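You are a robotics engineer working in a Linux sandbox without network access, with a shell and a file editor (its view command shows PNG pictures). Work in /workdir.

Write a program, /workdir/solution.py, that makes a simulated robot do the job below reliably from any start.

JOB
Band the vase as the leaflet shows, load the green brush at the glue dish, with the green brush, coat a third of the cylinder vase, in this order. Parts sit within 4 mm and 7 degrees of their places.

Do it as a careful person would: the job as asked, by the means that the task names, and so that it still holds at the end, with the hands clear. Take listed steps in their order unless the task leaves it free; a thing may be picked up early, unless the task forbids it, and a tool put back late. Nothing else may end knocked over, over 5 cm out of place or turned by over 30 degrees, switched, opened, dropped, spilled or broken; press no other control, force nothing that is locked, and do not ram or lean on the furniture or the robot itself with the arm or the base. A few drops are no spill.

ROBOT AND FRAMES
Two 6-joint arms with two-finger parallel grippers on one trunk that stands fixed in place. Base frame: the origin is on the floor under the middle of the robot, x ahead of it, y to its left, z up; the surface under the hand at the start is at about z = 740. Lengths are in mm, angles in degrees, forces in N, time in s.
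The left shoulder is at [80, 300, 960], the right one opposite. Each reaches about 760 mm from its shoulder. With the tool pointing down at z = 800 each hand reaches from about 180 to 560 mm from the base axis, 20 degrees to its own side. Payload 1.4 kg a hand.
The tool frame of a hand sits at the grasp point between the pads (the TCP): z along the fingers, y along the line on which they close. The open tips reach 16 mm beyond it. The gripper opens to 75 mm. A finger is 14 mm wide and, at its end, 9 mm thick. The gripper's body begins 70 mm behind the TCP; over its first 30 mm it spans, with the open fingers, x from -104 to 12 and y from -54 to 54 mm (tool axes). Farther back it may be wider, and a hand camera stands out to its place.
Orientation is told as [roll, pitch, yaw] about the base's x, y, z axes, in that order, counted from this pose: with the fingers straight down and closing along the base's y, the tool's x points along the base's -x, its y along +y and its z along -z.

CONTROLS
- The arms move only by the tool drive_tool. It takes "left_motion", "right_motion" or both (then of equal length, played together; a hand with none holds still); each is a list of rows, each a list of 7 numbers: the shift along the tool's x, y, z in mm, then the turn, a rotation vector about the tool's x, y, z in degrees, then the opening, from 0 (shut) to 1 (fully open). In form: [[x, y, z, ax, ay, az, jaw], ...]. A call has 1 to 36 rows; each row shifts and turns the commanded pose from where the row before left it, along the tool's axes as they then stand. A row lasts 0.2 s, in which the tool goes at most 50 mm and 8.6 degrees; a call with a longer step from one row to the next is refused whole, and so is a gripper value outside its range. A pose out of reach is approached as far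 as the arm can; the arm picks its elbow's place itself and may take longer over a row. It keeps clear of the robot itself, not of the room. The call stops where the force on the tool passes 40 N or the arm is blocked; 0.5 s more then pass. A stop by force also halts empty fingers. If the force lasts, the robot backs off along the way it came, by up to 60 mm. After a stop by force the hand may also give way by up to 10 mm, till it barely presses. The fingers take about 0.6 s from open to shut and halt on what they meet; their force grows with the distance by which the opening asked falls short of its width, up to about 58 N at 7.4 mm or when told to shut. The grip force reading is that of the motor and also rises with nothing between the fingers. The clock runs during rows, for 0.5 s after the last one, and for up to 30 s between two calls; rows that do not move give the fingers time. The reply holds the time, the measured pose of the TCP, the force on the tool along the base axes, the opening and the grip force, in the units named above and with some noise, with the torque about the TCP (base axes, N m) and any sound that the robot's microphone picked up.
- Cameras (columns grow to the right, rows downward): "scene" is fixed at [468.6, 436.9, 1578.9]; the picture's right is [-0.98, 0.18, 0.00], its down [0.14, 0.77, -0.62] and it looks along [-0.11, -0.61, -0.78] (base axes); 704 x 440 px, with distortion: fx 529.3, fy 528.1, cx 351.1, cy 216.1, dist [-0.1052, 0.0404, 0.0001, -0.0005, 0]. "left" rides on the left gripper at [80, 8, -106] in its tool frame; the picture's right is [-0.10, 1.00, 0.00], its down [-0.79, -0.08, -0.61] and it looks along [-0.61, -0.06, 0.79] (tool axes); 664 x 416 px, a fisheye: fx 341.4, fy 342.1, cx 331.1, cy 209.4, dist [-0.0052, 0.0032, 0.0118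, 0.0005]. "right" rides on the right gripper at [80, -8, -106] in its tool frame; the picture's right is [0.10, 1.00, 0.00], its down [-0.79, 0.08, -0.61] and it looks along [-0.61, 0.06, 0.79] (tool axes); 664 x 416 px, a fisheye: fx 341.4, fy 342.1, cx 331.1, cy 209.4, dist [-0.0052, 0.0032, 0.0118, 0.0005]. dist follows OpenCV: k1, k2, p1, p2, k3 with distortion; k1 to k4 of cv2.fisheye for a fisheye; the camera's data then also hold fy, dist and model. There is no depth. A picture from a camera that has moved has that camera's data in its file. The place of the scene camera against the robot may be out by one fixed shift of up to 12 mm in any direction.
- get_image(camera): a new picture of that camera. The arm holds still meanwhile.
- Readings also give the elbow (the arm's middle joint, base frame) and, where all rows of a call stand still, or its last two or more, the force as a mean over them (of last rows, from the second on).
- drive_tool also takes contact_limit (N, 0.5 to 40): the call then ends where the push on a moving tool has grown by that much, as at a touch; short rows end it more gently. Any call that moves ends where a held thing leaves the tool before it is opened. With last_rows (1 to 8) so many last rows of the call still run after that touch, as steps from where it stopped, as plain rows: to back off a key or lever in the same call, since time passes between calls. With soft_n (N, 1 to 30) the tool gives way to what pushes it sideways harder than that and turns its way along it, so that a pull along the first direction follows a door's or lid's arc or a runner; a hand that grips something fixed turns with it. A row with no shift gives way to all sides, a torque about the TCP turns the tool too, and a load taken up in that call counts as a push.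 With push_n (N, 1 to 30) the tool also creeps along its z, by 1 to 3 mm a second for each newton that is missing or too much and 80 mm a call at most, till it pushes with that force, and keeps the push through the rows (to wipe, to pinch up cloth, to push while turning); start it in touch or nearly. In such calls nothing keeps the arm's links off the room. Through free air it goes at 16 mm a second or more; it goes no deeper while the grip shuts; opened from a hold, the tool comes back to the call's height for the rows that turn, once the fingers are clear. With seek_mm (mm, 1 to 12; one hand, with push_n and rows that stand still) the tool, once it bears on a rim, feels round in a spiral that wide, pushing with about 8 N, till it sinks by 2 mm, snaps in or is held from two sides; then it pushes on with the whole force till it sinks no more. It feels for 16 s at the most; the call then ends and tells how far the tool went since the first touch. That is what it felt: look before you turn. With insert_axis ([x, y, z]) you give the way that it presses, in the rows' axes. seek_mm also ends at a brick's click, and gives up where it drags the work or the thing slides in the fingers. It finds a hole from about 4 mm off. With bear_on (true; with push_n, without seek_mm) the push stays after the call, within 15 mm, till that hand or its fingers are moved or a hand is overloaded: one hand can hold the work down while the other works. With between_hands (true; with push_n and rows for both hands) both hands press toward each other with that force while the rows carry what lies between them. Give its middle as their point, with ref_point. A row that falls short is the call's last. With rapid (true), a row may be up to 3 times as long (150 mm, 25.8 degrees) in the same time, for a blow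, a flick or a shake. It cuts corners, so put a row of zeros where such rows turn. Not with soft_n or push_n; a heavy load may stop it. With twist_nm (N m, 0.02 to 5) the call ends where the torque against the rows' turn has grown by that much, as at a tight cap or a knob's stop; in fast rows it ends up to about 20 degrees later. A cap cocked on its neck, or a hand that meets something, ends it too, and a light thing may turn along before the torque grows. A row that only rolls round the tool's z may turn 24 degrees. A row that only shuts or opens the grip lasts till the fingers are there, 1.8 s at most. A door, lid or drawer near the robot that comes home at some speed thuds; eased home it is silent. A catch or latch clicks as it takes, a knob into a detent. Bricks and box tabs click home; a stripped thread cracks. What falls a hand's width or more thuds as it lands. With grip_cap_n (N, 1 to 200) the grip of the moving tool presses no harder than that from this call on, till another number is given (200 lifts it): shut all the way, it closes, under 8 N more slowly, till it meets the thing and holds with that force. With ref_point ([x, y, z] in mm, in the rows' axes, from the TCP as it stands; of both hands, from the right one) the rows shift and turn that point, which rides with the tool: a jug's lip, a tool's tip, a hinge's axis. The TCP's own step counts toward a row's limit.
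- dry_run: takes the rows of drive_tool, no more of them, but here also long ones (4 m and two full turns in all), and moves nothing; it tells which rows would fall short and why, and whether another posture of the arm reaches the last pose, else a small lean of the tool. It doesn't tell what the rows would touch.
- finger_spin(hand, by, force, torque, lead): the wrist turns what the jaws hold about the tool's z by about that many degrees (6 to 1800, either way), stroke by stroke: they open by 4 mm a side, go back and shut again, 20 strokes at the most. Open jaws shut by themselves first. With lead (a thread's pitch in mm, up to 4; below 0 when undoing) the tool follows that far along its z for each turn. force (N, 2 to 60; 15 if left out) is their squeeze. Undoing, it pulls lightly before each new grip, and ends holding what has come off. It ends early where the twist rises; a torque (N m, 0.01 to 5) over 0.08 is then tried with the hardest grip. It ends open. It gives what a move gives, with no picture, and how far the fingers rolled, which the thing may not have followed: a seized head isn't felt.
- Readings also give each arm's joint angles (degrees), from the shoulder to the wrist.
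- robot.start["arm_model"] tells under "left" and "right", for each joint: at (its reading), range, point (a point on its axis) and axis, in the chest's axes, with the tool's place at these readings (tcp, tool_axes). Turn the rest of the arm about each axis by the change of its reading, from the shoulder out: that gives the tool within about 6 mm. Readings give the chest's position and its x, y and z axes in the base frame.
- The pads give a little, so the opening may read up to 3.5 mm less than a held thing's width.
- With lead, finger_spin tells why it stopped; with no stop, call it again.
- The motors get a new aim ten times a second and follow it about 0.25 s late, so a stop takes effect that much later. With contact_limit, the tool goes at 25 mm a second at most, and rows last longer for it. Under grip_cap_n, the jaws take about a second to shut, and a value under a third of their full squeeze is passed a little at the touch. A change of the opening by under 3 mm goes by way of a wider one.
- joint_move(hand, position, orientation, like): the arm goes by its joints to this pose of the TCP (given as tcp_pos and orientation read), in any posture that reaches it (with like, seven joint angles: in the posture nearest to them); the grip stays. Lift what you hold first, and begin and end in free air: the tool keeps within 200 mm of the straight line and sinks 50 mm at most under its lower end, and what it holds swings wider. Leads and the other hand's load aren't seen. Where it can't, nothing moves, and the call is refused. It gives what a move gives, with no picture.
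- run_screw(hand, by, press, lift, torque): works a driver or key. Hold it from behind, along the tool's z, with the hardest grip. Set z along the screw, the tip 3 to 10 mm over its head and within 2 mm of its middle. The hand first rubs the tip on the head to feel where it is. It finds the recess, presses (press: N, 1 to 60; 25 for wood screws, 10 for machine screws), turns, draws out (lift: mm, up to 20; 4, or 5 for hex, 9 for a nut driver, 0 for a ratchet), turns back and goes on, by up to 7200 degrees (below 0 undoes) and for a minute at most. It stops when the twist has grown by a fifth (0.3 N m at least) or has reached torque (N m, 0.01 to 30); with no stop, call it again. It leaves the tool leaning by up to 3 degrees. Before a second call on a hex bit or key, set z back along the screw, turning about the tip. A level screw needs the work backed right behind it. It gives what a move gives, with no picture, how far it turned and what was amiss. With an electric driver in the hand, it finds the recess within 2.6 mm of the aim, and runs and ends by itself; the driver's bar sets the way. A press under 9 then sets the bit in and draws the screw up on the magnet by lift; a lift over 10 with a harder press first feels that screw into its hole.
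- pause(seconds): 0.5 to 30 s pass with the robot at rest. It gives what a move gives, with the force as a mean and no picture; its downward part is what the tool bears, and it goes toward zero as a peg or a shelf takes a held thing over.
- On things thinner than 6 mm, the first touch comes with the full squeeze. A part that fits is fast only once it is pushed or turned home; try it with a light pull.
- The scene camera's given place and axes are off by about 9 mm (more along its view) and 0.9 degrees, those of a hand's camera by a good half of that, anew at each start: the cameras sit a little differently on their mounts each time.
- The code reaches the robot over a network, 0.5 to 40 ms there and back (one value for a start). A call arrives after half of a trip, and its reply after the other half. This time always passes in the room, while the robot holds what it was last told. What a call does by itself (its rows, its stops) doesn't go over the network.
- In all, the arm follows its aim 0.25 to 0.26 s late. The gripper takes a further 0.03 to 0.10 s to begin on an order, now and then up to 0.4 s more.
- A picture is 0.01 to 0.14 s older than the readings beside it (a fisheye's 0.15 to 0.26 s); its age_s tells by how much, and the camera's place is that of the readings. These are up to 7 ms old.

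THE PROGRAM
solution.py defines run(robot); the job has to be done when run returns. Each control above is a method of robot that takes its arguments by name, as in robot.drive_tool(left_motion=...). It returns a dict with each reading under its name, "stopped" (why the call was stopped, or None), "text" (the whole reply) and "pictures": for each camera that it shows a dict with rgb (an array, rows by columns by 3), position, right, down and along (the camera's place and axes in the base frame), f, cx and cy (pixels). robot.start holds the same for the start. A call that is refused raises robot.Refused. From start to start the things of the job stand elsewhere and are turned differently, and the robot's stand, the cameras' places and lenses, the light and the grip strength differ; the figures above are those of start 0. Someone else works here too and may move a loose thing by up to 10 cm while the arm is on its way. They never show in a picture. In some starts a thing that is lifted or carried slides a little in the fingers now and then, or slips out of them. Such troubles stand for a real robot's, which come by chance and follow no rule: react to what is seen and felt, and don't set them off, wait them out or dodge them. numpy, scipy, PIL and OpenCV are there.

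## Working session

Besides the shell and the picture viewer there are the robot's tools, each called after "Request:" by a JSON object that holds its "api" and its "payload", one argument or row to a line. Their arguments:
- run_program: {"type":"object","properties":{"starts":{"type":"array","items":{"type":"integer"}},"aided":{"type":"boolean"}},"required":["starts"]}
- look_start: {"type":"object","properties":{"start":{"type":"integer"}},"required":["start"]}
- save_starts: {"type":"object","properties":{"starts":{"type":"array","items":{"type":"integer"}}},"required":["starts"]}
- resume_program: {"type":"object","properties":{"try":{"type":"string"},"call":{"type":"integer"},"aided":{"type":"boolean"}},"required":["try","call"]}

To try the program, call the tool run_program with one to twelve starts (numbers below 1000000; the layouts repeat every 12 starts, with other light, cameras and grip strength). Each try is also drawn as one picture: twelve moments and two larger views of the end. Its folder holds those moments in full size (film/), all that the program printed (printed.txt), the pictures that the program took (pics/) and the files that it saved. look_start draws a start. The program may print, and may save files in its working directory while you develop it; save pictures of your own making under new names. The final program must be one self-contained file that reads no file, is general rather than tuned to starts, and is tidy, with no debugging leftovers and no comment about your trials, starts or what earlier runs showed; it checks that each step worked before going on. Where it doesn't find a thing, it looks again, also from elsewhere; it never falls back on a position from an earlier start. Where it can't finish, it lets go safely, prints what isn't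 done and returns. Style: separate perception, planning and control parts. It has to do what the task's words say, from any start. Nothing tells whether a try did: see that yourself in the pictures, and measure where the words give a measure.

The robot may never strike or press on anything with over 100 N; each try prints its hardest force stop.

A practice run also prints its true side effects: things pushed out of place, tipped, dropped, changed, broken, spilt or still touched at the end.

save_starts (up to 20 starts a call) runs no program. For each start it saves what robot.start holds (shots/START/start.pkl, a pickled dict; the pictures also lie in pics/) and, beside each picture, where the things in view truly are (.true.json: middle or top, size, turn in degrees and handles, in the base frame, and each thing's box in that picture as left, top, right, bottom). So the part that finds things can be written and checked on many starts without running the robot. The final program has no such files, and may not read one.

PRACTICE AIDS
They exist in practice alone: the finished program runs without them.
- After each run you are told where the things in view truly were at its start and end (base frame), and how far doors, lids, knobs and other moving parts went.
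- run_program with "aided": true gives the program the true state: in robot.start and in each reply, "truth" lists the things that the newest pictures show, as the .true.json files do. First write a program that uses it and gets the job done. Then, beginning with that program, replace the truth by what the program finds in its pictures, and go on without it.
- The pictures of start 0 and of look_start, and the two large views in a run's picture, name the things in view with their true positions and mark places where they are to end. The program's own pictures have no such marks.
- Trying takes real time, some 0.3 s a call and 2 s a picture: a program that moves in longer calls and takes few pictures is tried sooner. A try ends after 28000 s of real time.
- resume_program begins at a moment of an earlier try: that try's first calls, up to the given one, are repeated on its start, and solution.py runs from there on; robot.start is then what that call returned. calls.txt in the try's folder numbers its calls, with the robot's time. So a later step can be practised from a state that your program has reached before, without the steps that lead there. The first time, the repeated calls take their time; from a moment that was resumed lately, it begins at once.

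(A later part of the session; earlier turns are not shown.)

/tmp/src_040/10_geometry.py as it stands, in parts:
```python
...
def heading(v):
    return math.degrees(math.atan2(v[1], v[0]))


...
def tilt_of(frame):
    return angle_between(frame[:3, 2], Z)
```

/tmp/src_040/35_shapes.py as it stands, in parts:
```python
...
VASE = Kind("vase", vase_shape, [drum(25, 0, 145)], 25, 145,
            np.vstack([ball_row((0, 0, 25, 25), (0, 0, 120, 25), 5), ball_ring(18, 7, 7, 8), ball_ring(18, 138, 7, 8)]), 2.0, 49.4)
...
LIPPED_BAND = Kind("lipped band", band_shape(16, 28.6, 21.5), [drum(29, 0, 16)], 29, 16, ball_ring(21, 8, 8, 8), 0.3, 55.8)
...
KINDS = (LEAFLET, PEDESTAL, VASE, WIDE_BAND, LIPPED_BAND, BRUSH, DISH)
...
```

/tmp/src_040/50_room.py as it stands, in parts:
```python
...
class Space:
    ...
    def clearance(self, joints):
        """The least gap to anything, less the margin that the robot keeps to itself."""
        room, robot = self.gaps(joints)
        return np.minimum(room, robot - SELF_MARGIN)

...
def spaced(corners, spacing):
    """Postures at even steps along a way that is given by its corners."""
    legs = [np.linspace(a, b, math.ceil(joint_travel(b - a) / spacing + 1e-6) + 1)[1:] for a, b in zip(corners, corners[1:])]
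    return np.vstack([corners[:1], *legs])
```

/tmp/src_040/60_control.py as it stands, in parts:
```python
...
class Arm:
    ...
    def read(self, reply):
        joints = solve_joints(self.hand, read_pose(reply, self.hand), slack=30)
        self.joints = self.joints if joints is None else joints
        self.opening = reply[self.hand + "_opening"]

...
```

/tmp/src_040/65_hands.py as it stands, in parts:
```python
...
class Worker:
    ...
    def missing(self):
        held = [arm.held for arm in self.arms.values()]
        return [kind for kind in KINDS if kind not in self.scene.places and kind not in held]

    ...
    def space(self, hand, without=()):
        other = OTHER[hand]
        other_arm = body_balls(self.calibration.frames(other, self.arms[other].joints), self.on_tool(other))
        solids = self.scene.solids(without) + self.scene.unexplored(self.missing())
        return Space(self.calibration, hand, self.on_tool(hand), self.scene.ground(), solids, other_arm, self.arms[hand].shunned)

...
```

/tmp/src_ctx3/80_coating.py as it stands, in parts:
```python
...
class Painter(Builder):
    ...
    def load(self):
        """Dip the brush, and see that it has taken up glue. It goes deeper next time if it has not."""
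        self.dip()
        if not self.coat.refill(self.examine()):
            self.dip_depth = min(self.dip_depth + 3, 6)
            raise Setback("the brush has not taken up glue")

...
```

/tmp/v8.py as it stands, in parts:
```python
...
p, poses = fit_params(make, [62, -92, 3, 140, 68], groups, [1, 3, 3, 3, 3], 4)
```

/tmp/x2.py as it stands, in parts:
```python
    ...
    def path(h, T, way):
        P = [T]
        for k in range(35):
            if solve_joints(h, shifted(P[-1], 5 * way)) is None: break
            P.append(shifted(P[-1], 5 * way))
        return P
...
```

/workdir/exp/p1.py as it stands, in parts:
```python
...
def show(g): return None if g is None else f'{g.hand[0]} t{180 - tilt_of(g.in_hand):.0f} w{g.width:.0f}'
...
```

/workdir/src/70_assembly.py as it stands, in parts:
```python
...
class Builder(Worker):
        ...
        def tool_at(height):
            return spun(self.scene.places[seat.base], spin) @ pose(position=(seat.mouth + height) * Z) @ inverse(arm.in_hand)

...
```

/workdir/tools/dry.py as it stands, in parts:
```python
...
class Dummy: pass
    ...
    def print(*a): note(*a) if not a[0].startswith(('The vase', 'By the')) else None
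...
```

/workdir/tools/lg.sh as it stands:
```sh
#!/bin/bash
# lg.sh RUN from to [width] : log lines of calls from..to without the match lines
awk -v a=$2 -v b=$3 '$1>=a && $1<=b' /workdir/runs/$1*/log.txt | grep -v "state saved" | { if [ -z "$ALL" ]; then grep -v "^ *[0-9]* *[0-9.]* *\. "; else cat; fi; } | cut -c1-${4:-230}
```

```bash
cd /workdir; export OMP_NUM_THREADS=1; cat > tools/st.py <<'E'
# exec this, then: job = state('041_start119', 703)
exec(open('/workdir/tools/show.py').read().split("if __name__")[0])
def state(run, n):
    class U(pickle.Unpickler):
        def persistent_load(s, p): return None if p == 'robot' else globals()[p[1:]] if p[0] == 'C' else next(k for k in KINDS if k.name == p[1:])
    return U(open(glob.glob(f'/workdir/runs/{run}*')[0] + f'/state_{n}.pkl', 'rb')).load()
def moves(run): return {d['n']: d for d in map(json.loads, open(glob.glob(f'/workdir/runs/{run}*')[0] + '/moves.jsonl'))}
def P(T): return f'<{T[0,3]:.0f},{T[1,3]:.0f},{T[2,3]:.0f} t{tilt_of(T):.0f} y{heading(T[:3,0]):.0f}>'
E
cat > /tmp/t1.py <<'E'
exec(open('/workdir/tools/st.py').read())
job=state('041_start119',743); M=moves('041_start119')
print({k.name:P(p) for k,p in job.scene.places.items()}, job.missing(), {k.name:P(p) for k,p in job.scene.traces.items()})
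sp=job.space('right')
for n in (732,734):
    d=M[n]; path=spaced(np.array([d['start'],d['goal']]),1.5)
    print(n, sp.clearance(path).round(0), P(sp.tool_at(path[-1])))
print(VASE.solids, LIPPED_BAND.solids)
E
python /tmp/t1.py; sed -n 1,130p src/35_shapes.py | grep -n "Kind(" -A3 | head -n 40
```

```text
{'leaflet': '<599,-121,740 t0 y-137>', 'glue dish': '<654,172,738 t1 y41>', 'pedestal': '<503,17,748 t0 y-0>', 'vase': '<503,17,798 t0 y-0>', 'wide band': '<503,17,812 t0 y-0>', 'brush': '<344,-35,755 t2 y-46>'} [Kind(name='lipped band', shape=<function band_shape.<locals>.shape at 0x7f49b13d3100>, solids=[Solid(frame=array([[1., 0., 0., 0.],
       [0., 1., 0., 0.],
       [0., 0., 1., 8.],
       [0., 0., 0., 1.]]), half=array([29., 29.,  8.]), round=True, opaque=True)], radius=29, height=16, balls=array([[ 21.  ,   0.  ,   8.  ,   8.  ],
       [ 14.85,  14.85,   8.  ,   8.  ],
       [  0.  ,  21.  ,   8.  ,   8.  ],
       [-14.85,  14.85,   8.  ,   8.  ],
       [-21.  ,   0.  ,   8.  ,   8.  ],
       [-14.85, -14.85,   8.  ,   8.  ],
       [ -0.  , -21.  ,   8.  ,   8.  ],
       [ 14.85, -14.85,   8.  ,   8.  ]]), weight=0.3, grip_width=55.8)] {'vase': '<638,-17,756 t37 y-47>', 'wide band': '<270,-51,748 t0 y-0>', 'lipped band': '<503,17,930 t0 y-0>', 'brush': '<399,-56,930 t43 y-73>'}
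732 [ 76.  79.  83.  86.  90.  93.  97. 101. 104. 108. 112. 116. 120. 123. 121. 118. 117. 115. 114. 113. 113. 113. 113. 113. 113. 113. 113. 113. 113. 113. 113. 113. 113. 113. 113. 112. 112. 112. 112.
 112. 112. 113. 113. 113. 114. 114. 115. 113. 108. 102.  97.  91.  86.  80.  75.  70.  64.  59.  54.  49.  43.  37.  32.] <520,-74,920 t162 y-139>
734 [29. 27. 25. 24. 23. 23. 23. 23. 24. 25. 27. 29. 30. 31. 31. 33. 35. 37. 40. 42. 43. 44. 46. 48. 50. 53. 57. 61. 65. 69. 73. 78. 83. 88. 93. 94. 87. 81. 74. 68. 61. 55. 48. 42. 36. 30.] <223,-120,917 t158 y-155>
[Solid(frame=array([[ 1. ,  0. ,  0. ,  0. ],
       [ 0. ,  1. ,  0. ,  0. ],
       [ 0. ,  0. ,  1. , 72.5],
       [ 0. ,  0. ,  0. ,  1. ]]), half=array([25. , 25. , 72.5]), round=True, opaque=True)] [Solid(frame=array([[1., 0., 0., 0.],
       [0., 1., 0., 0.],
       [0., 0., 1., 8.],
       [0., 0., 0., 1.]]), half=array([29., 29.,  8.]), round=True, opaque=True)]
```

```bash
cd /workdir; grep -n "take_brush" runs/041_start116/log.txt | head -n 3; tools/lg.sh 041_start116 150 300 215 | grep -v "> back_out\|grip Arm 34\|> withdraw"
```

```text
389: 143  269.9 > take_brush
450: 166  321.8 > take_brush
516: 186  365.4 > take_brush
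 150  297.1     go right <365.9,-13.8,822.4 t5.0 y-114> = None err [ 2.15 -1.88 -2.03  0.11 -0.03  0.12] q [ 44.  45.  78.  56.  89. -19.]
 151  297.1     look right V57
 151  297.1     confirm (V57) brush False = True <374.3,9.8,749.2 t7.5 y66>
 152  299.1     slide right <365.2,-9.8,793.5 t5.7 y-114> 60 = None err [ 0.41 -0.85 -2.37 -0.22  0.31 -0.14] q [ 45.  48.  80.  51.  89. -17.]
 153  299.1     look right V58
 153  299.1     confirm (V58) brush False = True <373.7,9.0,749.8 t7.4 y66>
 154  301.3     slide right <366.2,-7.8,761.2 t5.6 y-114> 40 True = None err [-1.61 -2.01  6.09 -0.21  0.14 -0.56] q [ 45.  51.  81.  47.  89. -18.]
 155  302.8     slide right <366.2,-7.8,761.2 t5.6 y-114> 20 False = None err [-1.14 -1.19  5.97 -0.46  0.33 -0.56] q [ 45.  51.  81.  48.  89. -18.]
 156  303.9     grip Arm 0 = None 8.90
 157  305.9    slide right <370.1,-8.9,802.4 t5.7 y-114> = None err [ 2.59  1.67 -0.77  0.29 -0.52 -0.05] q [ 45.  48.  78.  52.  90. -18.]
 158  305.9    look right V59
 158  305.9    in_hand (V59) brush <372.7,-7.2,801.6 t6.3 y-114> <-16.0,0.0,19.1 t11.1 y180> (2.50 1.00 2.50 1.50 4.00 1.50) True = <-10.1,-0.7,10.4 t42.3 y-180>
 158  305.9  > hand_over right (Grasp(left tilt90 [-13.77   0.    61.06] off70 open40) Grasp(left tilt90 [-13.77   0.    61.06] off70 open40))
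 158  305.9   plan_handover = None cpu2.9
 158  305.9  hand_over = False
 158  305.9  > lay_brush (<410.9,-19.6,771.0 t0.0 y-135> <410.9,-19.6,771.0 t0.0 y45> <360.9,-183.9,753.4 t0.0 y-60> <360.9,-183.9,753.4 t0.0 y120> <360.9,-183.9,753.4 t0.0 y150> <360.9,-183.9,753.4 t0.0 y-30> <385.
 158  305.9   plan_laying = <410.9,-19.6,771.0 t0.0 y45>
 159  313.1   go right <401.7,-28.0,813.3 t15.5 y-135> = None err [ 2.91  1.6  -3.26  0.24 -0.18 -0.1 ] q [38. 41. 88. 39. 88. -3.]
 160  313.1   look right V60
 160  313.1   in_hand (V60) brush <404.7,-26.7,810.0 t15.8 y-135> <-10.1,0.0,10.4 t42.3 y180> (2.50 1.00 2.50 1.50 4.00 1.50) True = <-10.3,-2.2,10.4 t41.6 y-180>
 160  313.1   slip_between = [1.52 0.25]
 161  315.7   slide right <400.5,-27.0,777.4 t15.2 y-135> 30 = None err [ 0.31  0.57  8.16 -0.02 -0.42 -0.19] q [39. 44. 90. 35. 89. -3.]
 161  315.7   > release right
 164  319.8   look right V61
 164  319.8   confirm (V61) brush False = True <412.6,-16.4,775.6 t42.0 y44>
 164  319.8 PRINT Setback in 'take the brush': the brush had to be laid down to be taken in another way.
 164  319.8 > recover
 166  321.8 > take_brush
 166  321.8  > pick_up_brush
 167  325.4   go right <275.0,-320.0,985.0 t0.0 y180> = None err [-0.55  2.15  0.47  0.12  0.24 -0.49] q [ -4.  -1. 106.  80.  91.   0.]
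 169  328.5   look right V62
 169  328.5   confirm (V62) brush False = True <410.7,-18.5,777.3 t40.0 y45>
 169  328.5   cross_grasps = (Grasp(right tilt45 [9.2  0.   0.09] off60 open34) Grasp(right tilt39 [9.99 0.   4.34] off60 open34) Grasp(right tilt51 [ 8.19  0.   -1.74] off60 open34) Grasp(right tilt39 [-2.    0.   
 169  328.5   plan_handover = None cpu2.7
 169  328.5   plan_handover = (<606.0,66.1,870.5 t86.5 y-44> Grasp(left tilt90 [-13.77   0.    61.06] off70 open40)) cpu2.6
 169  328.5   > take brush Grasp(right tilt39 [9.99 0.   4.34] off60 open34)
 169  328.5    > close_on brush Grasp(right tilt39 [9.99 0.   4.34] off60 open34) function
 171  337.7     go right <413.8,-15.5,842.3 t5.0 y-135> = None err [-0.75 -2.13 -0.22 -0.23 -0.2   0.26] q [39. 53. 59. 67. 90. -3.]
 172  337.7     look right V63
 172  337.7     confirm (V63) brush False = True <412.4,-16.8,774.9 t45.2 y44>
 173  339.6     slide right <419.2,-14.8,813.0 t7.7 y-136> 60 = None err [ 0.53 -3.87 -1.3  -0.64  0.3  -0.23] q [36. 57. 59. 64. 85. -4.]
 174  339.6     look right V64
 174  339.6     confirm (V64) brush False = True <412.4,-16.3,773.0 t49.4 y44>
 175  341.8     slide right <419.7,-10.2,778.4 t11.3 y-136> 40 True = None err [ 0.32 -0.63 -1.18 -0.27 -0.21  0.11] q [36. 60. 61. 58. 80. -5.]
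 176  342.9     grip Arm 0 = None 8.50
 177  344.9    slide right <419.4,-10.1,812.5 t11.3 y-136> = None err [ 2.51  1.67  4.19  0.37 -0.44  0.01] q [36. 58. 57. 65. 80. -5.]
 178  344.9    look right V65
 178  344.9    in_hand (V65) brush <421.9,-8.4,816.7 t11.5 y-136> <9.8,0.0,3.4 t39.5 y-180> (2.50 1.00 2.50 1.50 4.00 1.50) True = <10.7,-0.6,0.9 t39.6 y-179>
 178  344.9  > hand_over right (Grasp(left tilt90 [-13.77   0.    61.06] off70 open40) Grasp(left tilt90 [-13.77   0.    61.06] off70 open40))
 178  344.9   plan_handover = (<606.0,66.1,870.5 t86.5 y-44> Grasp(left tilt90 [-13.77   0.    61.06] off70 open40)) cpu3.0
 179  352.6   go right <613.4,58.6,872.2 t47.0 y136> = None err [ 2.73 -0.11  2.25  0.19 -0.47  0.18] q [26. 64. 50. 24. 79. 77.]
 180  352.6   look right V66
 180  352.6   in_hand (V66) brush <616.1,58.4,874.5 t47.5 y136> <10.7,0.0,0.9 t39.7 y-180> (2.50 1.00 2.50 1.50 4.00 1.50) True = <7.1,-0.4,1.0 t43.3 y179>
 180  352.6   > close_on brush Grasp(left tilt90 [-13.77   0.    61.06] off70 open40) function
 181  354.4    grip Arm 40.00 = None 40.00
 182  360.0    go left <500.1,129.2,898.7 t72.7 y157> = None err [ 1.22  0.84  1.9   0.05 -0.4  -0.  ] q [-17.  18. 139. -48. 104.   1.]
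 183  360.0      (board not matched)
 183  360.0    look left V67
 183  360.0    offered V67 <616.2,58.4,874.5 t47.5 y136> (0.50 3.00 4.00 1.20 4.00 1.20) = <615.3,66.9,869.8 t87.1 y-40>
 183  360.0 PRINT Setback in 'take the brush': the brush has swung round in the fingers.
 183  360.0 > recover
 186  365.4 > take_brush
 186  365.4  > hand_over right (Grasp(left tilt90 [-13.77   0.    61.06] off70 open40) Grasp(left tilt90 [-13.77   0.    61.06] off70 open40))
 186  365.4   plan_handover = (<616.3,86.7,936.6 t80.1 y-41> Grasp(left tilt90 [-13.77   0.    61.06] off70 open40)) cpu2.9
 187  372.8   go left <275.0,320.0,985.0 t0.0 y180> = None err [-0.88 -1.26 -0.49 -0.5   0.11  0.01] q [  5.  -4. 108.  78.  91.   5.]
 188  374.7   go right <619.3,80.6,938.9 t60.7 y134> = None err [-0.53  0.24  4.89 -0.03 -0.11  0.24] q [28. 55. 60.  8. 80. 81.]
 189  374.7   look right V68
 189  374.7   in_hand (V68) brush <618.8,80.9,943.8 t60.7 y134> <6.7,0.0,2.5 t40.1 y180> (2.50 1.00 2.50 1.50 4.00 1.50) True = <3.7,-0.4,0.5 t44.2 y179>
 189  374.7   > close_on brush Grasp(left tilt90 [-13.77   0.    61.06] off70 open40) function
 190  376.3    grip Arm 40.00 = None 40.00
 191  381.3    go left <501.0,145.0,959.2 t77.0 y113> = None err [-1.02  0.04 -1.32  0.19  0.39  0.25] q [-18.   7. 139. -42. 100.  13.]
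 192  381.3      (board not matched)
 192  381.3    look left V69
 192  381.3    offered V69 <618.7,81.0,943.8 t60.7 y134> (0.50 3.00 4.00 1.20 4.00 1.20) = <624.0,90.6,940.9 t79.8 y-41>
 192  381.3 PRINT Setback in 'take the brush': the brush has swung round in the fingers.
 192  381.3 > recover
 195  386.7 > put_away
 195  386.7  > put_brush_back
 195  386.7   > lay_brush (<375.6,7.6,751.0 t7.6 y66> <348.4,20.0,745.4 t0.0 y66> <410.9,-19.6,771.0 t0.0 y-135> <410.9,-19.6,771.0 t0.0 y45> <360.9,-183.9,753.4 t0.0 y-60> <360.9,-183.9,753.4 t0.0 y120> <360.9,-183
 195  386.7    plan_laying = <410.9,-19.6,771.0 t0.0 y45>
 196  391.4    go left <275.0,320.0,985.0 t0.0 y180> = None err [ 0.3  -0.25 -0.13 -0.12 -0.29  0.31] q [  5.  -4. 108.  77.  91.   4.]
 197  396.3    go right <413.0,-17.0,807.7 t5.8 y-135> = None err [-1.    0.67  3.35  0.1  -0.18 -0.26] q [39. 54. 65. 60. 91. -2.]
 198  396.3    look right V70
 198  396.3    in_hand (V70) brush <412.1,-16.3,811.1 t6.0 y-136> <3.5,0.0,1.3 t40.6 y180> (2.50 1.00 2.50 1.50 4.00 1.50) True = <2.9,-1.2,2.2 t41.1 y-180>
 198  396.3    slip_between = [1.6  5.03]
 199  399.1    slide right <411.8,-17.0,772.7 t10.6 y-134> 30 = None err [-0.39  0.49  8.63  0.04 -0.1  -0.07] q [39. 51. 77. 46. 89. -4.]
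 199  399.1    > release right
 202  402.8    look right V71
 202  402.8    confirm (V71) brush False = True <410.2,-22.1,775.2 t38.5 y44>
 202  402.8 > take_brush
 202  402.8  > pick_up_brush
 203  406.8   go right <275.0,-320.0,985.0 t0.0 y180> = None err [-1.8  -0.58  0.12  0.07  0.23  0.08] q [ -4.  -2. 107.  80.  91.  -1.]
 205  409.9   look right V72
 205  409.9   confirm (V72) brush False = True <409.0,-23.2,777.1 t33.9 y44>
 205  409.9   cross_grasps = (Grasp(right tilt34 [9.95 0.   3.03] off60 open34) Grasp(right tilt44 [ 8.61  0.   -1.09] off60 open34) Grasp(right tilt52 [ 7.36  0.   -2.77] off60 open34) Grasp(right tilt44 [18.94  0.
 205  409.9   plan_handover = (<627.5,40.1,924.3 t86.2 y-28> Grasp(left tilt90 [-13.77   0.    61.06] off70 open40)) cpu3.3
 205  409.9   > take brush Grasp(right tilt34 [9.95 0.   3.03] off60 open34)
 205  409.9    > close_on brush Grasp(right tilt34 [9.95 0.   3.03] off60 open34) function
 207  417.1     go right <412.2,-20.1,840.8 t5.0 y-136> = None err [-1.84  0.5   1.05 -0.07  0.01  0.07] q [39. 52. 61. 67. 90. -2.]
 208  417.1     look right V73
 208  417.1     confirm (V73) brush False = True <408.2,-24.1,776.6 t31.8 y44>
 209  419.0     slide right <410.1,-20.2,813.7 t9.6 y-136> 60 = None err [-1.51 -1.62 -1.16 -0.16  0.19 -0.1 ] q [39. 49. 74. 52. 92. -1.]
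 210  419.0     look right V74
 210  419.0     confirm (V74) brush False = True <407.5,-24.8,774.5 t31.9 y44>
 211  421.4     slide right <414.0,-18.3,779.3 t10.9 y-136> 40 True = None err [ 0.66  0.73 -1.65 -0.18  0.05 -0.04] q [39. 52. 76. 46. 92. -2.]
 212  422.5     grip Arm 0 = None 8.90
 213  424.4    slide right <414.6,-17.4,812.6 t10.7 y-136> = None err [ 1.18  1.59  2.36  0.32 -0.37 -0.03] q [39. 49. 73. 51. 92. -2.]
 214  424.4    look right V75
 214  424.4    in_hand (V75) brush <415.8,-15.8,815.0 t11.2 y-136> <10.7,0.0,1.3 t34.2 y180> (2.50 1.00 2.50 1.50 4.00 1.50) True = <9.6,-0.5,-0.8 t37.1 y180>
 214  424.4  > hand_over right (Grasp(left tilt90 [-13.77   0.    61.06] off70 open40) Grasp(left tilt90 [-13.77   0.    61.06] off70 open40))
 214  424.4   plan_handover = None cpu3.7
 214  424.4  hand_over = False
 214  424.4  > lay_brush (<410.9,-19.6,771.0 t0.0 y-135> <410.9,-19.6,771.0 t0.0 y45> <360.9,-183.9,753.4 t0.0 y-60> <360.9,-183.9,753.4 t0.0 y120> <360.9,-183.9,753.4 t0.0 y150> <360.9,-183.9,753.4 t0.0 y-30> <385.
 214  424.4   plan_laying = <410.9,-19.6,771.0 t0.0 y45>
 215  431.4   go right <417.3,-12.6,807.8 t15.6 y-135> = None err [ 0.57 -0.13  1.24 -0.02 -0.28  0.11] q [38. 46. 80. 42. 89. -3.]
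 216  431.4   look right V76
 216  431.4   in_hand (V76) brush <417.9,-12.8,809.0 t15.8 y-135> <9.6,0.0,-0.8 t37.0 y-180> (2.50 1.00 2.50 1.50 4.00 1.50) True = <4.9,-0.1,5.3 t44.4 y178>
 216  431.4   slip_between = [ 9.17 12.57]
 216  431.4 PRINT Setback in 'take the brush': the brush has shifted in the fingers.
 216  431.4 > recover
 219  437.1 > take_brush
 219  437.1  > hand_over right (Grasp(left tilt90 [-13.77   0.    61.06] off70 open40) Grasp(left tilt90 [-13.77   0.    61.06] off70 open40))
 219  437.1   plan_handover = None cpu4.5
 219  437.1  hand_over = False
 219  437.1  > lay_brush (<410.9,-19.6,771.0 t0.0 y-135> <410.9,-19.6,771.0 t0.0 y45> <360.9,-183.9,753.4 t0.0 y-60> <360.9,-183.9,753.4 t0.0 y120> <360.9,-183.9,753.4 t0.0 y150> <360.9,-183.9,753.4 t0.0 y-30> <385.
 219  437.1   plan_laying = <410.9,-19.6,771.0 t0.0 y45>
 220  444.8   go right <412.2,-18.2,813.0 t28.0 y-136> = None err [ 1.28  0.67  1.18  0.08 -0.02 -0.14] q [ 38.  35. 101.  20.  89.  -1.]
 221  444.8   look right V77
 221  444.8   in_hand (V77) brush <413.4,-17.6,814.1 t28.1 y-137> <4.9,0.0,5.3 t43.6 y180> (2.50 1.00 2.50 1.50 4.00 1.50) True = <5.9,0.1,5.1 t43.5 y178>
 221  444.8   slip_between = [1.22 2.03]
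 222  447.3   slide right <413.2,-17.5,777.2 t26.0 y-136> 30 = None err [ 3.55  2.4   8.26  0.59 -0.87 -0.09] q [ 38.  40. 100.  17.  89.  -1.]
 222  447.3   > release right
 225  450.9   look right V78
 225  450.9   confirm (V78) brush False = True <415.3,-17.5,773.1 t35.5 y42>
 225  450.9 PRINT Setback in 'take the brush': the brush had to be laid down to be taken in another way.
 225  450.9 > recover
 227  453.0 > take_brush
 227  453.0  > pick_up_brush
 228  456.8   go right <275.0,-320.0,985.0 t0.0 y180> = None err [-2.23  1.92 -2.    0.29  0.29 -0.67] q [ -4.  -2. 107.  80.  91.   1.]
 230  460.0   look right V79
 230  460.0   confirm (V79) brush False = True <415.7,-17.4,773.2 t39.8 y43>
 230  460.0   cross_grasps = (Grasp(right tilt54 [ 7.56 -0.   -2.55] off60 open34) Grasp(right tilt40 [-2.    0.    4.14] off60 open34) Grasp(right tilt54 [ 7.56 -0.   -2.55] off60 open25) Grasp(right tilt40 [-2.   
 230  460.0   plan_handover = None cpu3.1
 230  460.0   plan_handover = (<627.5,40.1,924.3 t86.2 y-28> Grasp(left tilt90 [-13.77   0.    61.06] off70 open40)) cpu2.9
 230  460.0   > take brush Grasp(right tilt40 [-2.    0.    4.14] off60 open34)
 230  460.0    > close_on brush Grasp(right tilt40 [-2.    0.    4.14] off60 open34) function
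 232  470.1     go right <410.2,-22.5,837.0 t5.0 y-137> = None err [ 0.4   1.21  1.76 -0.11 -0.08  0.14] q [39. 52. 62. 66. 90. -1.]
 233  470.1     look right V80
 233  470.1     confirm (V80) brush False = True <416.0,-17.1,774.3 t42.8 y43>
 234  472.0     slide right <414.5,-21.2,811.2 t4.1 y-138> 60 = None err [ 1.36 -1.58  1.15 -0.36 -0.27  0.06] q [37. 58. 57. 67. 87. -2.]
 235  472.0     look right V81
 235  472.0     confirm (V81) brush False = True <416.5,-16.6,774.2 t43.5 y43>
 236  474.3     slide right <415.1,-18.2,778.2 t4.4 y-137> 40 True = None err [-1.52 -2.89 -4.83 -0.49  0.39  0.01] q [37. 62. 58. 62. 86. -2.]
 237  475.8     slide right <415.1,-18.2,778.2 t4.4 y-137> 20 False = None err [ 0.56 -1.38  2.09 -0.08 -0.12  0.02] q [37. 61. 58. 63. 86. -2.]
 238  476.9     grip Arm 0 = None 8.40
 239  478.9    slide right <415.5,-17.9,816.9 t4.6 y-137> = None err [ 0.04  0.46  1.52  0.15 -0.02 -0.12] q [37. 59. 54. 70. 86. -2.]
 240  478.9    look right V82
 240  478.9    in_hand (V82) brush <415.5,-17.4,818.4 t4.8 y-137> <-1.4,0.0,7.8 t39.7 y180> (2.50 1.00 2.50 1.50 4.00 1.50) True = <-1.9,-0.8,6.5 t39.7 y179>
 240  478.9  > hand_over right (Grasp(left tilt90 [-13.77   0.    61.06] off70 open40) Grasp(left tilt90 [-13.77   0.    61.06] off70 open40))
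 240  478.9   plan_handover = (<598.2,16.7,967.3 t78.8 y-31> Grasp(left tilt90 [-13.77   0.    61.06] off70 open40)) cpu5.3
 241  488.6   go right <593.0,13.7,970.6 t63.3 y144> = None err [ 0.42 -0.19 -0.29 -0.42 -0.15  0.1 ] q [20. 43. 76.  4. 66. 69.]
 242  488.6   look right V83
 242  488.6   in_hand (V83) brush <593.5,13.6,970.3 t63.1 y144> <-1.8,0.0,6.5 t39.6 y-180> (2.50 1.00 2.50 1.50 4.00 1.50) True = <-3.3,0.2,11.7 t46.1 y178>
 242  488.6   > close_on brush Grasp(left tilt90 [-13.77   0.    61.06] off70 open40) function
 243  490.6    grip Arm 40.00 = None 40.00
 244  495.8    go left <474.9,48.9,975.1 t80.1 y120> = None err [-1.01 -0.76 -2.5   0.07  0.41 -0.23] q [-42.  12. 132. -41.  62.   5.]
 245  495.8      (board not matched)
 245  495.8    look left V84
 245  495.8    offered V84 <593.4,13.4,970.4 t63.1 y144> (0.50 3.00 4.00 1.20 4.00 1.20) = <609.0,21.4,966.3 t78.8 y-31>
 245  495.8 PRINT Setback in 'take the brush': the brush has swung round in the fingers.
 245  495.8 > recover
 248  501.3 > put_away
 248  501.3  > put_brush_back
 248  501.3   > lay_brush (<375.6,7.6,751.0 t7.6 y66> <348.4,20.0,745.4 t0.0 y66> <410.9,-19.6,771.0 t0.0 y-135> <410.9,-19.6,771.0 t0.0 y45> <360.9,-183.9,753.4 t0.0 y-60> <360.9,-183.9,753.4 t0.0 y120> <360.9,-183
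 248  501.3    plan_laying = <375.6,7.6,751.6 t5.2 y66>
 249  506.1    go left <275.0,320.0,985.0 t0.0 y180> = None err [-0.74  0.77 -0.89  0.29 -0.37 -0.19] q [  4.  -4. 108.  77.  90.   5.]
 250  511.0    go right <372.4,1.4,796.5 t1.9 y-116> = None err [ 0.04  2.29  0.07  0.44 -0.11 -1.06] q [ 46.  57.  63.  64.  92. -13.]
 251  511.0    look right V85
 251  511.0    in_hand (V85) brush <372.6,3.6,796.7 t1.6 y-117> <-7.1,0.0,9.9 t39.7 y-180> (2.50 1.00 2.50 1.50 4.00 1.50) True = <-6.0,-1.7,8.5 t39.9 y-180>
 251  511.0    slip_between = [2.28 5.55]
 252  513.8    slide right <371.4,2.3,758.7 t4.2 y-114> 30 = None err [-1.66 -2.08  7.6  -0.55  0.09 -0.15] q [ 45.  55.  74.  52.  89. -17.]
 252  513.8    > release right
 255  517.6    look right V86
 255  517.6    confirm (V86) brush False = True <369.5,4.9,752.3 t35.8 y65>
 255  517.6 > take_brush
 255  517.6  > pick_up_brush
 256  521.7   go right <275.0,-320.0,985.0 t0.0 y180> = None err [-1.85  1.88 -0.79 -0.14  0.43  0.35] q [ -3.  -1. 107.  80.  91.   0.]
 258  524.9   look left V87
 258  524.9   confirm (V87) brush False = True <370.8,4.2,753.6 t32.8 y64>
 258  524.9   cross_grasps = (Grasp(right tilt34 [10.35  0.    8.11] off60 open34) Grasp(right tilt46 [11.92 -0.    4.73] off60 open34) Grasp(right tilt46 [22.27  0.   -1.24] off60 open34) Grasp(right tilt34 [22.26 
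 258  524.9   plan_handover = (<603.2,-6.2,893.3 t64.7 y-41> Grasp(left tilt90 [-13.77   0.    61.06] off70 open40)) cpu3.6
 259  533.1   go left <275.0,320.0,985.0 t0.0 y180> = None err [-2.36  0.99  0.51  0.08  0.4   0.11] q [  5.  -4. 108.  78.  90.   5.]
 259  533.1   > take brush Grasp(right tilt34 [10.35  0.    8.11] off60 open34)
 259  533.1    > close_on brush Grasp(right tilt34 [10.35  0.    8.11] off60 open34) function
 261  538.2     go right <372.7,8.1,822.4 t5.0 y-116> = None err [ 2.3   0.15  0.34  0.49 -0.04 -0.02] q [ 45.  51.  68.  60.  88. -16.]
 262  538.2     look right V88
 262  538.2     confirm (V88) brush False = True <368.7,2.9,752.6 t28.2 y65>
 263  540.1     slide right <368.3,9.9,794.4 t7.3 y-114> 60 = None err [ 1.55  0.55  3.52  0.18 -0.29  0.08] q [ 48.  50.  75.  52.  93. -15.]
 264  540.1     look right V89
 264  540.1     confirm (V89) brush False = True <370.6,1.6,751.7 t24.1 y65>
 265  542.4     slide right <373.2,10.8,760.7 t10.4 y-113> 40 True = None err [-0.39 -3.03  3.66 -0.68  0.1   0.11] q [ 49.  53.  78.  45.  97. -15.]
 266  543.9     slide right <373.2,10.8,760.7 t10.4 y-113> 20 False = None err [-0.27 -3.3   3.65 -0.71  0.14  0.  ] q [ 49.  53.  78.  46.  97. -15.]
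 267  545.2     grip Arm 0 = None 8.70
 268  547.2    slide right <379.6,5.9,800.9 t12.0 y-113> = None err [ 1.72 -0.56 -2.62 -0.   -0.02 -0.23] q [ 48.  50.  76.  50.  99. -15.]
 269  547.2    look right V90
 269  547.2    in_hand (V90) brush <381.3,5.3,798.3 t12.0 y-114> <8.8,0.0,12.0 t35.6 y-180> (2.50 1.00 2.50 1.50 4.00 1.50) True = <8.0,0.2,11.2 t35.8 y-179>
 269  547.2  > hand_over right (Grasp(left tilt90 [-13.77   0.    61.06] off70 open40) Grasp(left tilt90 [-13.77   0.    61.06] off70 open40))
 269  547.2   plan_handover = (<616.3,86.7,936.6 t80.1 y-41> Grasp(left tilt90 [-13.77   0.    61.06] off70 open40)) cpu3.2
 270  555.8   go right <612.8,74.6,942.1 t66.9 y129> = None err [ 1.27 -2.25 -1.15 -0.2  -0.28 -0.23] q [29. 50. 75. -9. 85. 81.]
 271  555.8   look right V91
 271  555.8   in_hand (V91) brush <614.1,72.3,941.0 t67.0 y129> <8.0,0.0,11.2 t36.0 y-180> (2.50 1.00 2.50 1.50 4.00 1.50) True = <12.3,0.2,5.8 t36.3 y-179>
 271  555.8   > close_on brush Grasp(left tilt90 [-13.77   0.    61.06] off70 open40) function
 272  557.4    grip Arm 40.00 = None 40.00
 273  563.1    go left <510.1,169.8,936.2 t84.4 y80> = None err [-0.66  1.42 -2.94  0.18  0.62  0.26] q [ -6.  19. 142. -62. 124.  14.]
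 274  563.1    look left V92
 274  563.1    offered V92 <614.1,72.4,940.8 t67.0 y129> (0.50 3.00 4.00 1.20 4.00 1.20) = <606.1,82.0,937.5 t80.6 y-34>
 275  565.7    slide left <522.1,137.0,941.4 t80.0 y104> 60 = None err [ 2.22 -0.75  3.79 -0.41 -0.86 -0.28] q [-15.  16. 136. -52. 108.  12.]
 276  565.7      (board not matched)
 276  565.7    look left V93
 276  565.7    offered V93 <614.0,72.4,940.7 t67.0 y129> (0.50 3.00 4.00 1.20 4.00 1.20) = <604.9,80.9,937.2 t81.1 y-32>
 277  568.5    slide left <552.2,114.2,932.1 t82.1 y101> 40 True = None err [ 1.12 -0.3   3.43  0.02 -0.41  0.1 ] q [-18.  25. 129. -55. 103.  10.]
 278  569.8    slide left <552.2,114.2,932.1 t82.1 y101> 20 False = None err [ 0.91  0.24  3.01  0.03 -0.75  0.13] q [-18.  25. 130. -56. 103.  10.]
 279  570.9    grip Arm 0 = None 0.10
 279  570.9 PRINT Setback in 'take the brush': the fingers have not closed on the brush.
 279  570.9 > recover
 282  573.9  grip Arm 40.00 = None 39.70
 283  576.8 > take_brush
 283  576.8  > hand_over right (Grasp(left tilt90 [-13.77   0.    61.06] off70 open40) Grasp(left tilt90 [-13.77   0.    61.06] off70 open40))
 283  576.8   plan_handover = (<603.2,-6.2,893.3 t64.7 y-41> Grasp(left tilt90 [-13.77   0.    61.06] off70 open40)) cpu3.4
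 284  585.1   go left <275.0,320.0,985.0 t0.0 y180> = None err [-2.29 -2.02 -0.89 -0.35  0.48  0.3 ] q [  4.  -4. 108.  78.  91.   4.]
 285  587.8    STOP stopped in row 11 (right hand): the held thing left the tool; the commanded pose is now the measured one
 285  587.8    SOUND (heard: thud)
 286  588.5 PRINT Setback in 'take the brush': the right arm stopped: stopped in row 11 (right hand): the held thing left the tool; the commanded pose is now the measured one.
 286  588.5 > recover
 289  591.5 > locate
 290  595.9  go right <275.0,-320.0,985.0 t0.0 y180> = None err [-1.13  1.    0.36  0.2  -0.08 -0.14] q [ -4.  -2. 107.  80.  91.  -0.]
 292  599.3  look left V94
 293  602.8  go left <275.0,320.0,985.0 t0.0 y180> = None err [-3.49 -0.7  -1.21 -0.31  0.49 -0.07] q [  5.  -4. 108.  78.  91.   5.]
 295  607.3  look right V95
 296  612.0  go right <275.0,-320.0,985.0 t0.0 y180> = None err [-0.26 -0.79  1.01 -0.17  0.15 -0.24] q [ -4.  -1. 106.  80.  91.  -0.]
 297  612.0  look scene V96
 297  612.0   search = (M(<758.7,1.1,746.5 t18.1 y-6> s0.79 n264) M(<758.5,1.2,746.5 t19.2 y-6> s0.79 n264) M(<759.0,1.1,746.4 t20.5 y-6> s0.78 n267) M(<758.0,1.2,746.5 t9.3 y-6> s0.75 n268)) cpu2.4
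 297  612.0   confirm (V94 V95 V96) brush = True <758.6,1.2,746.6 t21.6 y-6>
 297  612.0  find (V94 V95 V96) (brush) = None {leaflet:<600.1,-175.9,740.0 t0.0 y-134> glue dish:<772.6,119.3,740.4 t0.5 y79> pedestal:<488.0,-122.5,749.2 t0.7 y-30> vase:<488.3,-123.1,799.2 t0.7 y-30> wide band:<4
 297  612.0 > take_brush
 297  612.0  > pick_up_brush
 299  620.5   look left V97
 299  620.5   confirm (V97) brush False = True <748.2,6.5,748.4 t22.0 y-6>
 299  620.5   cross_grasps = ()
 299  620.5   cross_grasps = ()
 299  620.5 PRINT Setback in 'take the brush': no hand can take the brush.
 299  620.5 > recover
```

```bash
cd /workdir; export OMP_NUM_THREADS=1; cat src/54_grasps.py; python tools/show.py 041_start116 viz/a.png 1 230 59:brush 66:brush 67:brush 68:brush 69:brush 83:brush 84:brush 91:brush 92:brush
```

```text
# ======================================================================================
# Planning: how to take the parts and where to build
# ======================================================================================

HOVER, LIFT = 22.0, 35.0
FINGER_GRACE = 12.0
SPINS = np.arange(0, 360, 10.0)


@dataclass
class Grasp:
    """How to take a thing: its pose in the tool frame, the range of the fingers' opening on it and their opening before,
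    from how far back along them to come, and how the hand's camera may correct that pose."""
    in_hand: np.ndarray
    widths: tuple
    dislike: float = 0.0
    opening: float = FULL_OPENING
    hand: str = ""
    stand_off: float = 60.0
    spread: tuple = GRIP_SPREAD
    for_painting: bool = False

    def holds_at(self, opening):
        return self.widths[0] < opening < self.widths[1]


def hold(tilt, height, in_tool):
    """A round thing's pose in the frame of a tilted tool, where its axis at some height passes a point."""
    return pose(position=in_tool) @ inverse(pose(tool_rotation(0, tilt), height * Z))


def clasps(kind):
    """The ways to hold a round thing across its middle."""
    widths = kind.grip_width - 3.5, kind.grip_width + 3.5
    if kind is VASE:
        for tilt in (25, 35, 45, 55):
            under_palm = (60 - kind.radius * math.sin(tilt * RAD)) / math.cos(tilt * RAD)
            yield Grasp(hold(tilt, kind.height - under_palm, -2 * X), widths, abs(tilt - 27) / 5)
        for tilt, height in itertools.product((63, 70, 77, 84, 88, 92), (64, 72, 80)):
            yield Grasp(hold(tilt, height, 7 * Z - 2 * X), widths, tilt / 6)
    else:
        for tilt, higher in itertools.product((-15, -5, 5, 15, 25, 35, 45), (0, 3)):
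            yield Grasp(hold(tilt, max(kind.height - 1, 19) + higher, -4 * X), widths, abs(tilt - 30) / 4 + higher)


def pinches(band):
    """The ways to hold a band by its wall, upright or leaning outward, which need less room but only serve to move it."""
    for tilt, lean, side in itertools.product((-20, -10, 5, 20), (0, 15), (-1, 1)):
        at_wall = pose(tool_rotation(0, tilt, -side * lean), (0, side * (band.radius - 4), max(22, 21 + tilt / 5) + lean / 7))
        yield Grasp(pose(position=-10 * X) @ inverse(at_wall), (0.6, 13.0), abs(tilt - 10) / 6 + lean / 2, opening=36.0)


def squared(kind, in_hand, grasp):
    """A thing's pose in the tool frame once the closing fingers have pushed it square between them."""
    def turned(frame):
        axis = frame[:3, 2 if kind.radius else 0]
        return pose(turn(turn_between(axis, axis * (1, 0, 1)))) @ frame
    aside = 0 if kind is BRUSH else turned(grasp.in_hand)[1, 3]
    return shifted(turned(in_hand), (aside - turned(in_hand)[1, 3]) * Y)


def slip_between(before, after):
    """How far a held thing has slid through the fingers, and by what angle it has turned in them."""
    return np.array([length((after @ inverse(before))[:3, 3]), length(difference(after, before)[3:])])


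def spun(frame, spin):
    return frame @ pose(turn(spin * Z))


def depth_of_reach(kind, in_hand):
    """How far a held part can follow its axis into its seat before the vase's top nears the palm."""
    seat = SEATS[kind]
    depths = np.arange(seat.mouth - seat.rest, 0, -2.0)
    if seat.base is not VASE:
        return depths[0]
    hand = np.vstack([PLATE_BALLS, HOUSING_BALLS])
    gaps = [(drum(VASE.radius, -200, depth).at(in_hand).distance(hand[:, :3]) - hand[:, 3]).min() for depth in depths]
    return depths[np.argmax(np.array(gaps) > 3)]


def hover_of(kind):
    """How high over its goal a thing is brought. The vase may have slid far down in the fingers by then."""
    return 2 * HOVER if kind is VASE else HOVER


def best_arrival(space, kind, in_hand, frame, depth):
    """The least effort and the spin with which a held round thing can come down its axis to below a frame."""
    def effort(spin):
        end = spun(frame, spin) @ pose(position=-depth * Z) @ inverse(in_hand)
        return space.effort([shifted(end, (depth + hover_of(kind)) * frame[:3, 2]), end, backed_off(end, 80)], grace=FINGER_GRACE)
    return min((effort(spin), spin) for spin in SPINS)


def seat_of(scene, kind, in_hand):
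    """The frame of the mouth that a part's foot has to reach, and how far it then goes down."""
    seat = SEATS[kind]
    return scene.places[seat.base] @ pose(position=seat.mouth * Z), depth_of_reach(kind, in_hand)


def best_departure(space, kind, place, in_hand):
    """The least effort with which a round thing can be taken, and the spin and the stand-off for it."""
    top = max(carry(place, kind.balls[:, :3])[:, 2] + kind.balls[:, 3])
    options = []
    for spin in SPINS:
        tool = spun(place, spin) @ inverse(in_hand)
        stand_off = float(np.clip((top + 35 - tool[2, 3]) / max(-tool[2, 2], 0.01), 60, 130))
        options.append((space.effort([tool, backed_off(tool, stand_off), shifted(tool, LIFT * Z)], grace=FINGER_GRACE), spin, stand_off))
    return min(options)


def plan_grasp(scene, kind, place, grasps, space_for, site=None):
    """The easiest grasp of a round thing with which it can also be put on a site or else on its seat; or None."""
    least, best = math.inf, None
    for grasp, hand in itertools.product(sorted(grasps, key=lambda grasp: grasp.dislike), HANDS):
        if grasp.dislike >= least:
            break
        effort, spin, stand_off = best_departure(space_for(hand, [kind], grasp.opening), kind, place, grasp.in_hand)
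        effort += grasp.dislike
        if effort < least:
            goal, beside = ((site, 0.0), [kind]) if site is not None else (seat_of(scene, kind, grasp.in_hand), [kind, VASE])
            effort += best_arrival(space_for(hand, beside, grasp.opening), kind, squared(kind, grasp.in_hand, grasp), *goal)[0]
        if effort < least:
            least, best = effort, replace(grasp, in_hand=spun(grasp.in_hand, -spin), hand=hand, stand_off=stand_off)
    return best


def reach_from(hand, point):
    return length(np.subtract(point[:2], (60, 300 * SIDE[hand])))


def is_good_site(scene, place):
    """Whether the vase can be built up and coated on a pedestal that stands there."""
    before_leaflet = -local(scene.places[LEAFLET], place[:3, 3])[1]
    return (scene.is_level(place) and before_leaflet > 55
            and 330 < reach_from("right", place[:3, 3]) < 560 and 420 < reach_from("left", place[:3, 3]) < 670)


def free_sites(scene, kind, place):
    """Places on the board for a thing, first those with room, in easy reach and near to where it is."""
    points = carry(scene.calibration.board, level_grid((-160, -70), (161, 71), 14.0, 0).reshape(-1, 3))
    gaps = np.min([solid.distance(points + 8 * Z) for solid in scene.solids([kind])], axis=0) - kind.radius
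    ways = np.linalg.norm(points - place[:3, 3], axis=1)
    right, left = (np.array([reach_from(hand, point) for point in points]) for hand in ("right", "left"))
    strains = np.maximum(right - 490, 0) + (np.maximum(left - 600, 0) if kind is PEDESTAL else np.maximum(260 - right, 0))
    inside = np.all(np.abs(local(scene.calibration.board, points)[:, :2]) < BOARD_HALF - kind.radius - 4, axis=1)
    order = np.argsort(np.maximum(55 - gaps, 0) + 0.15 * ways + 0.5 * strains)
    sites = [flat_pose(*points[k]) for k in order if gaps[k] > 12 and inside[k]]
    return [site for site in sites if kind is not PEDESTAL or is_good_site(scene, site)]


def plan_move(scene, kind, space_for):
    """A grasp and a site that bring the pedestal to where the vase can be built, or a band to where it can be clasped."""
    for site in free_sites(scene, kind, scene.places[kind])[:24:3]:
        if kind is PEDESTAL or plan_grasp(scene, kind, site, clasps(kind), space_for):
            grasps = clasps(kind) if kind.height > WIDE_BAND.height else [*clasps(kind), *pinches(kind)]
            grasp = plan_grasp(scene, kind, scene.places[kind], grasps, space_for, site)
            if grasp:
                return grasp, site
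    return None
```

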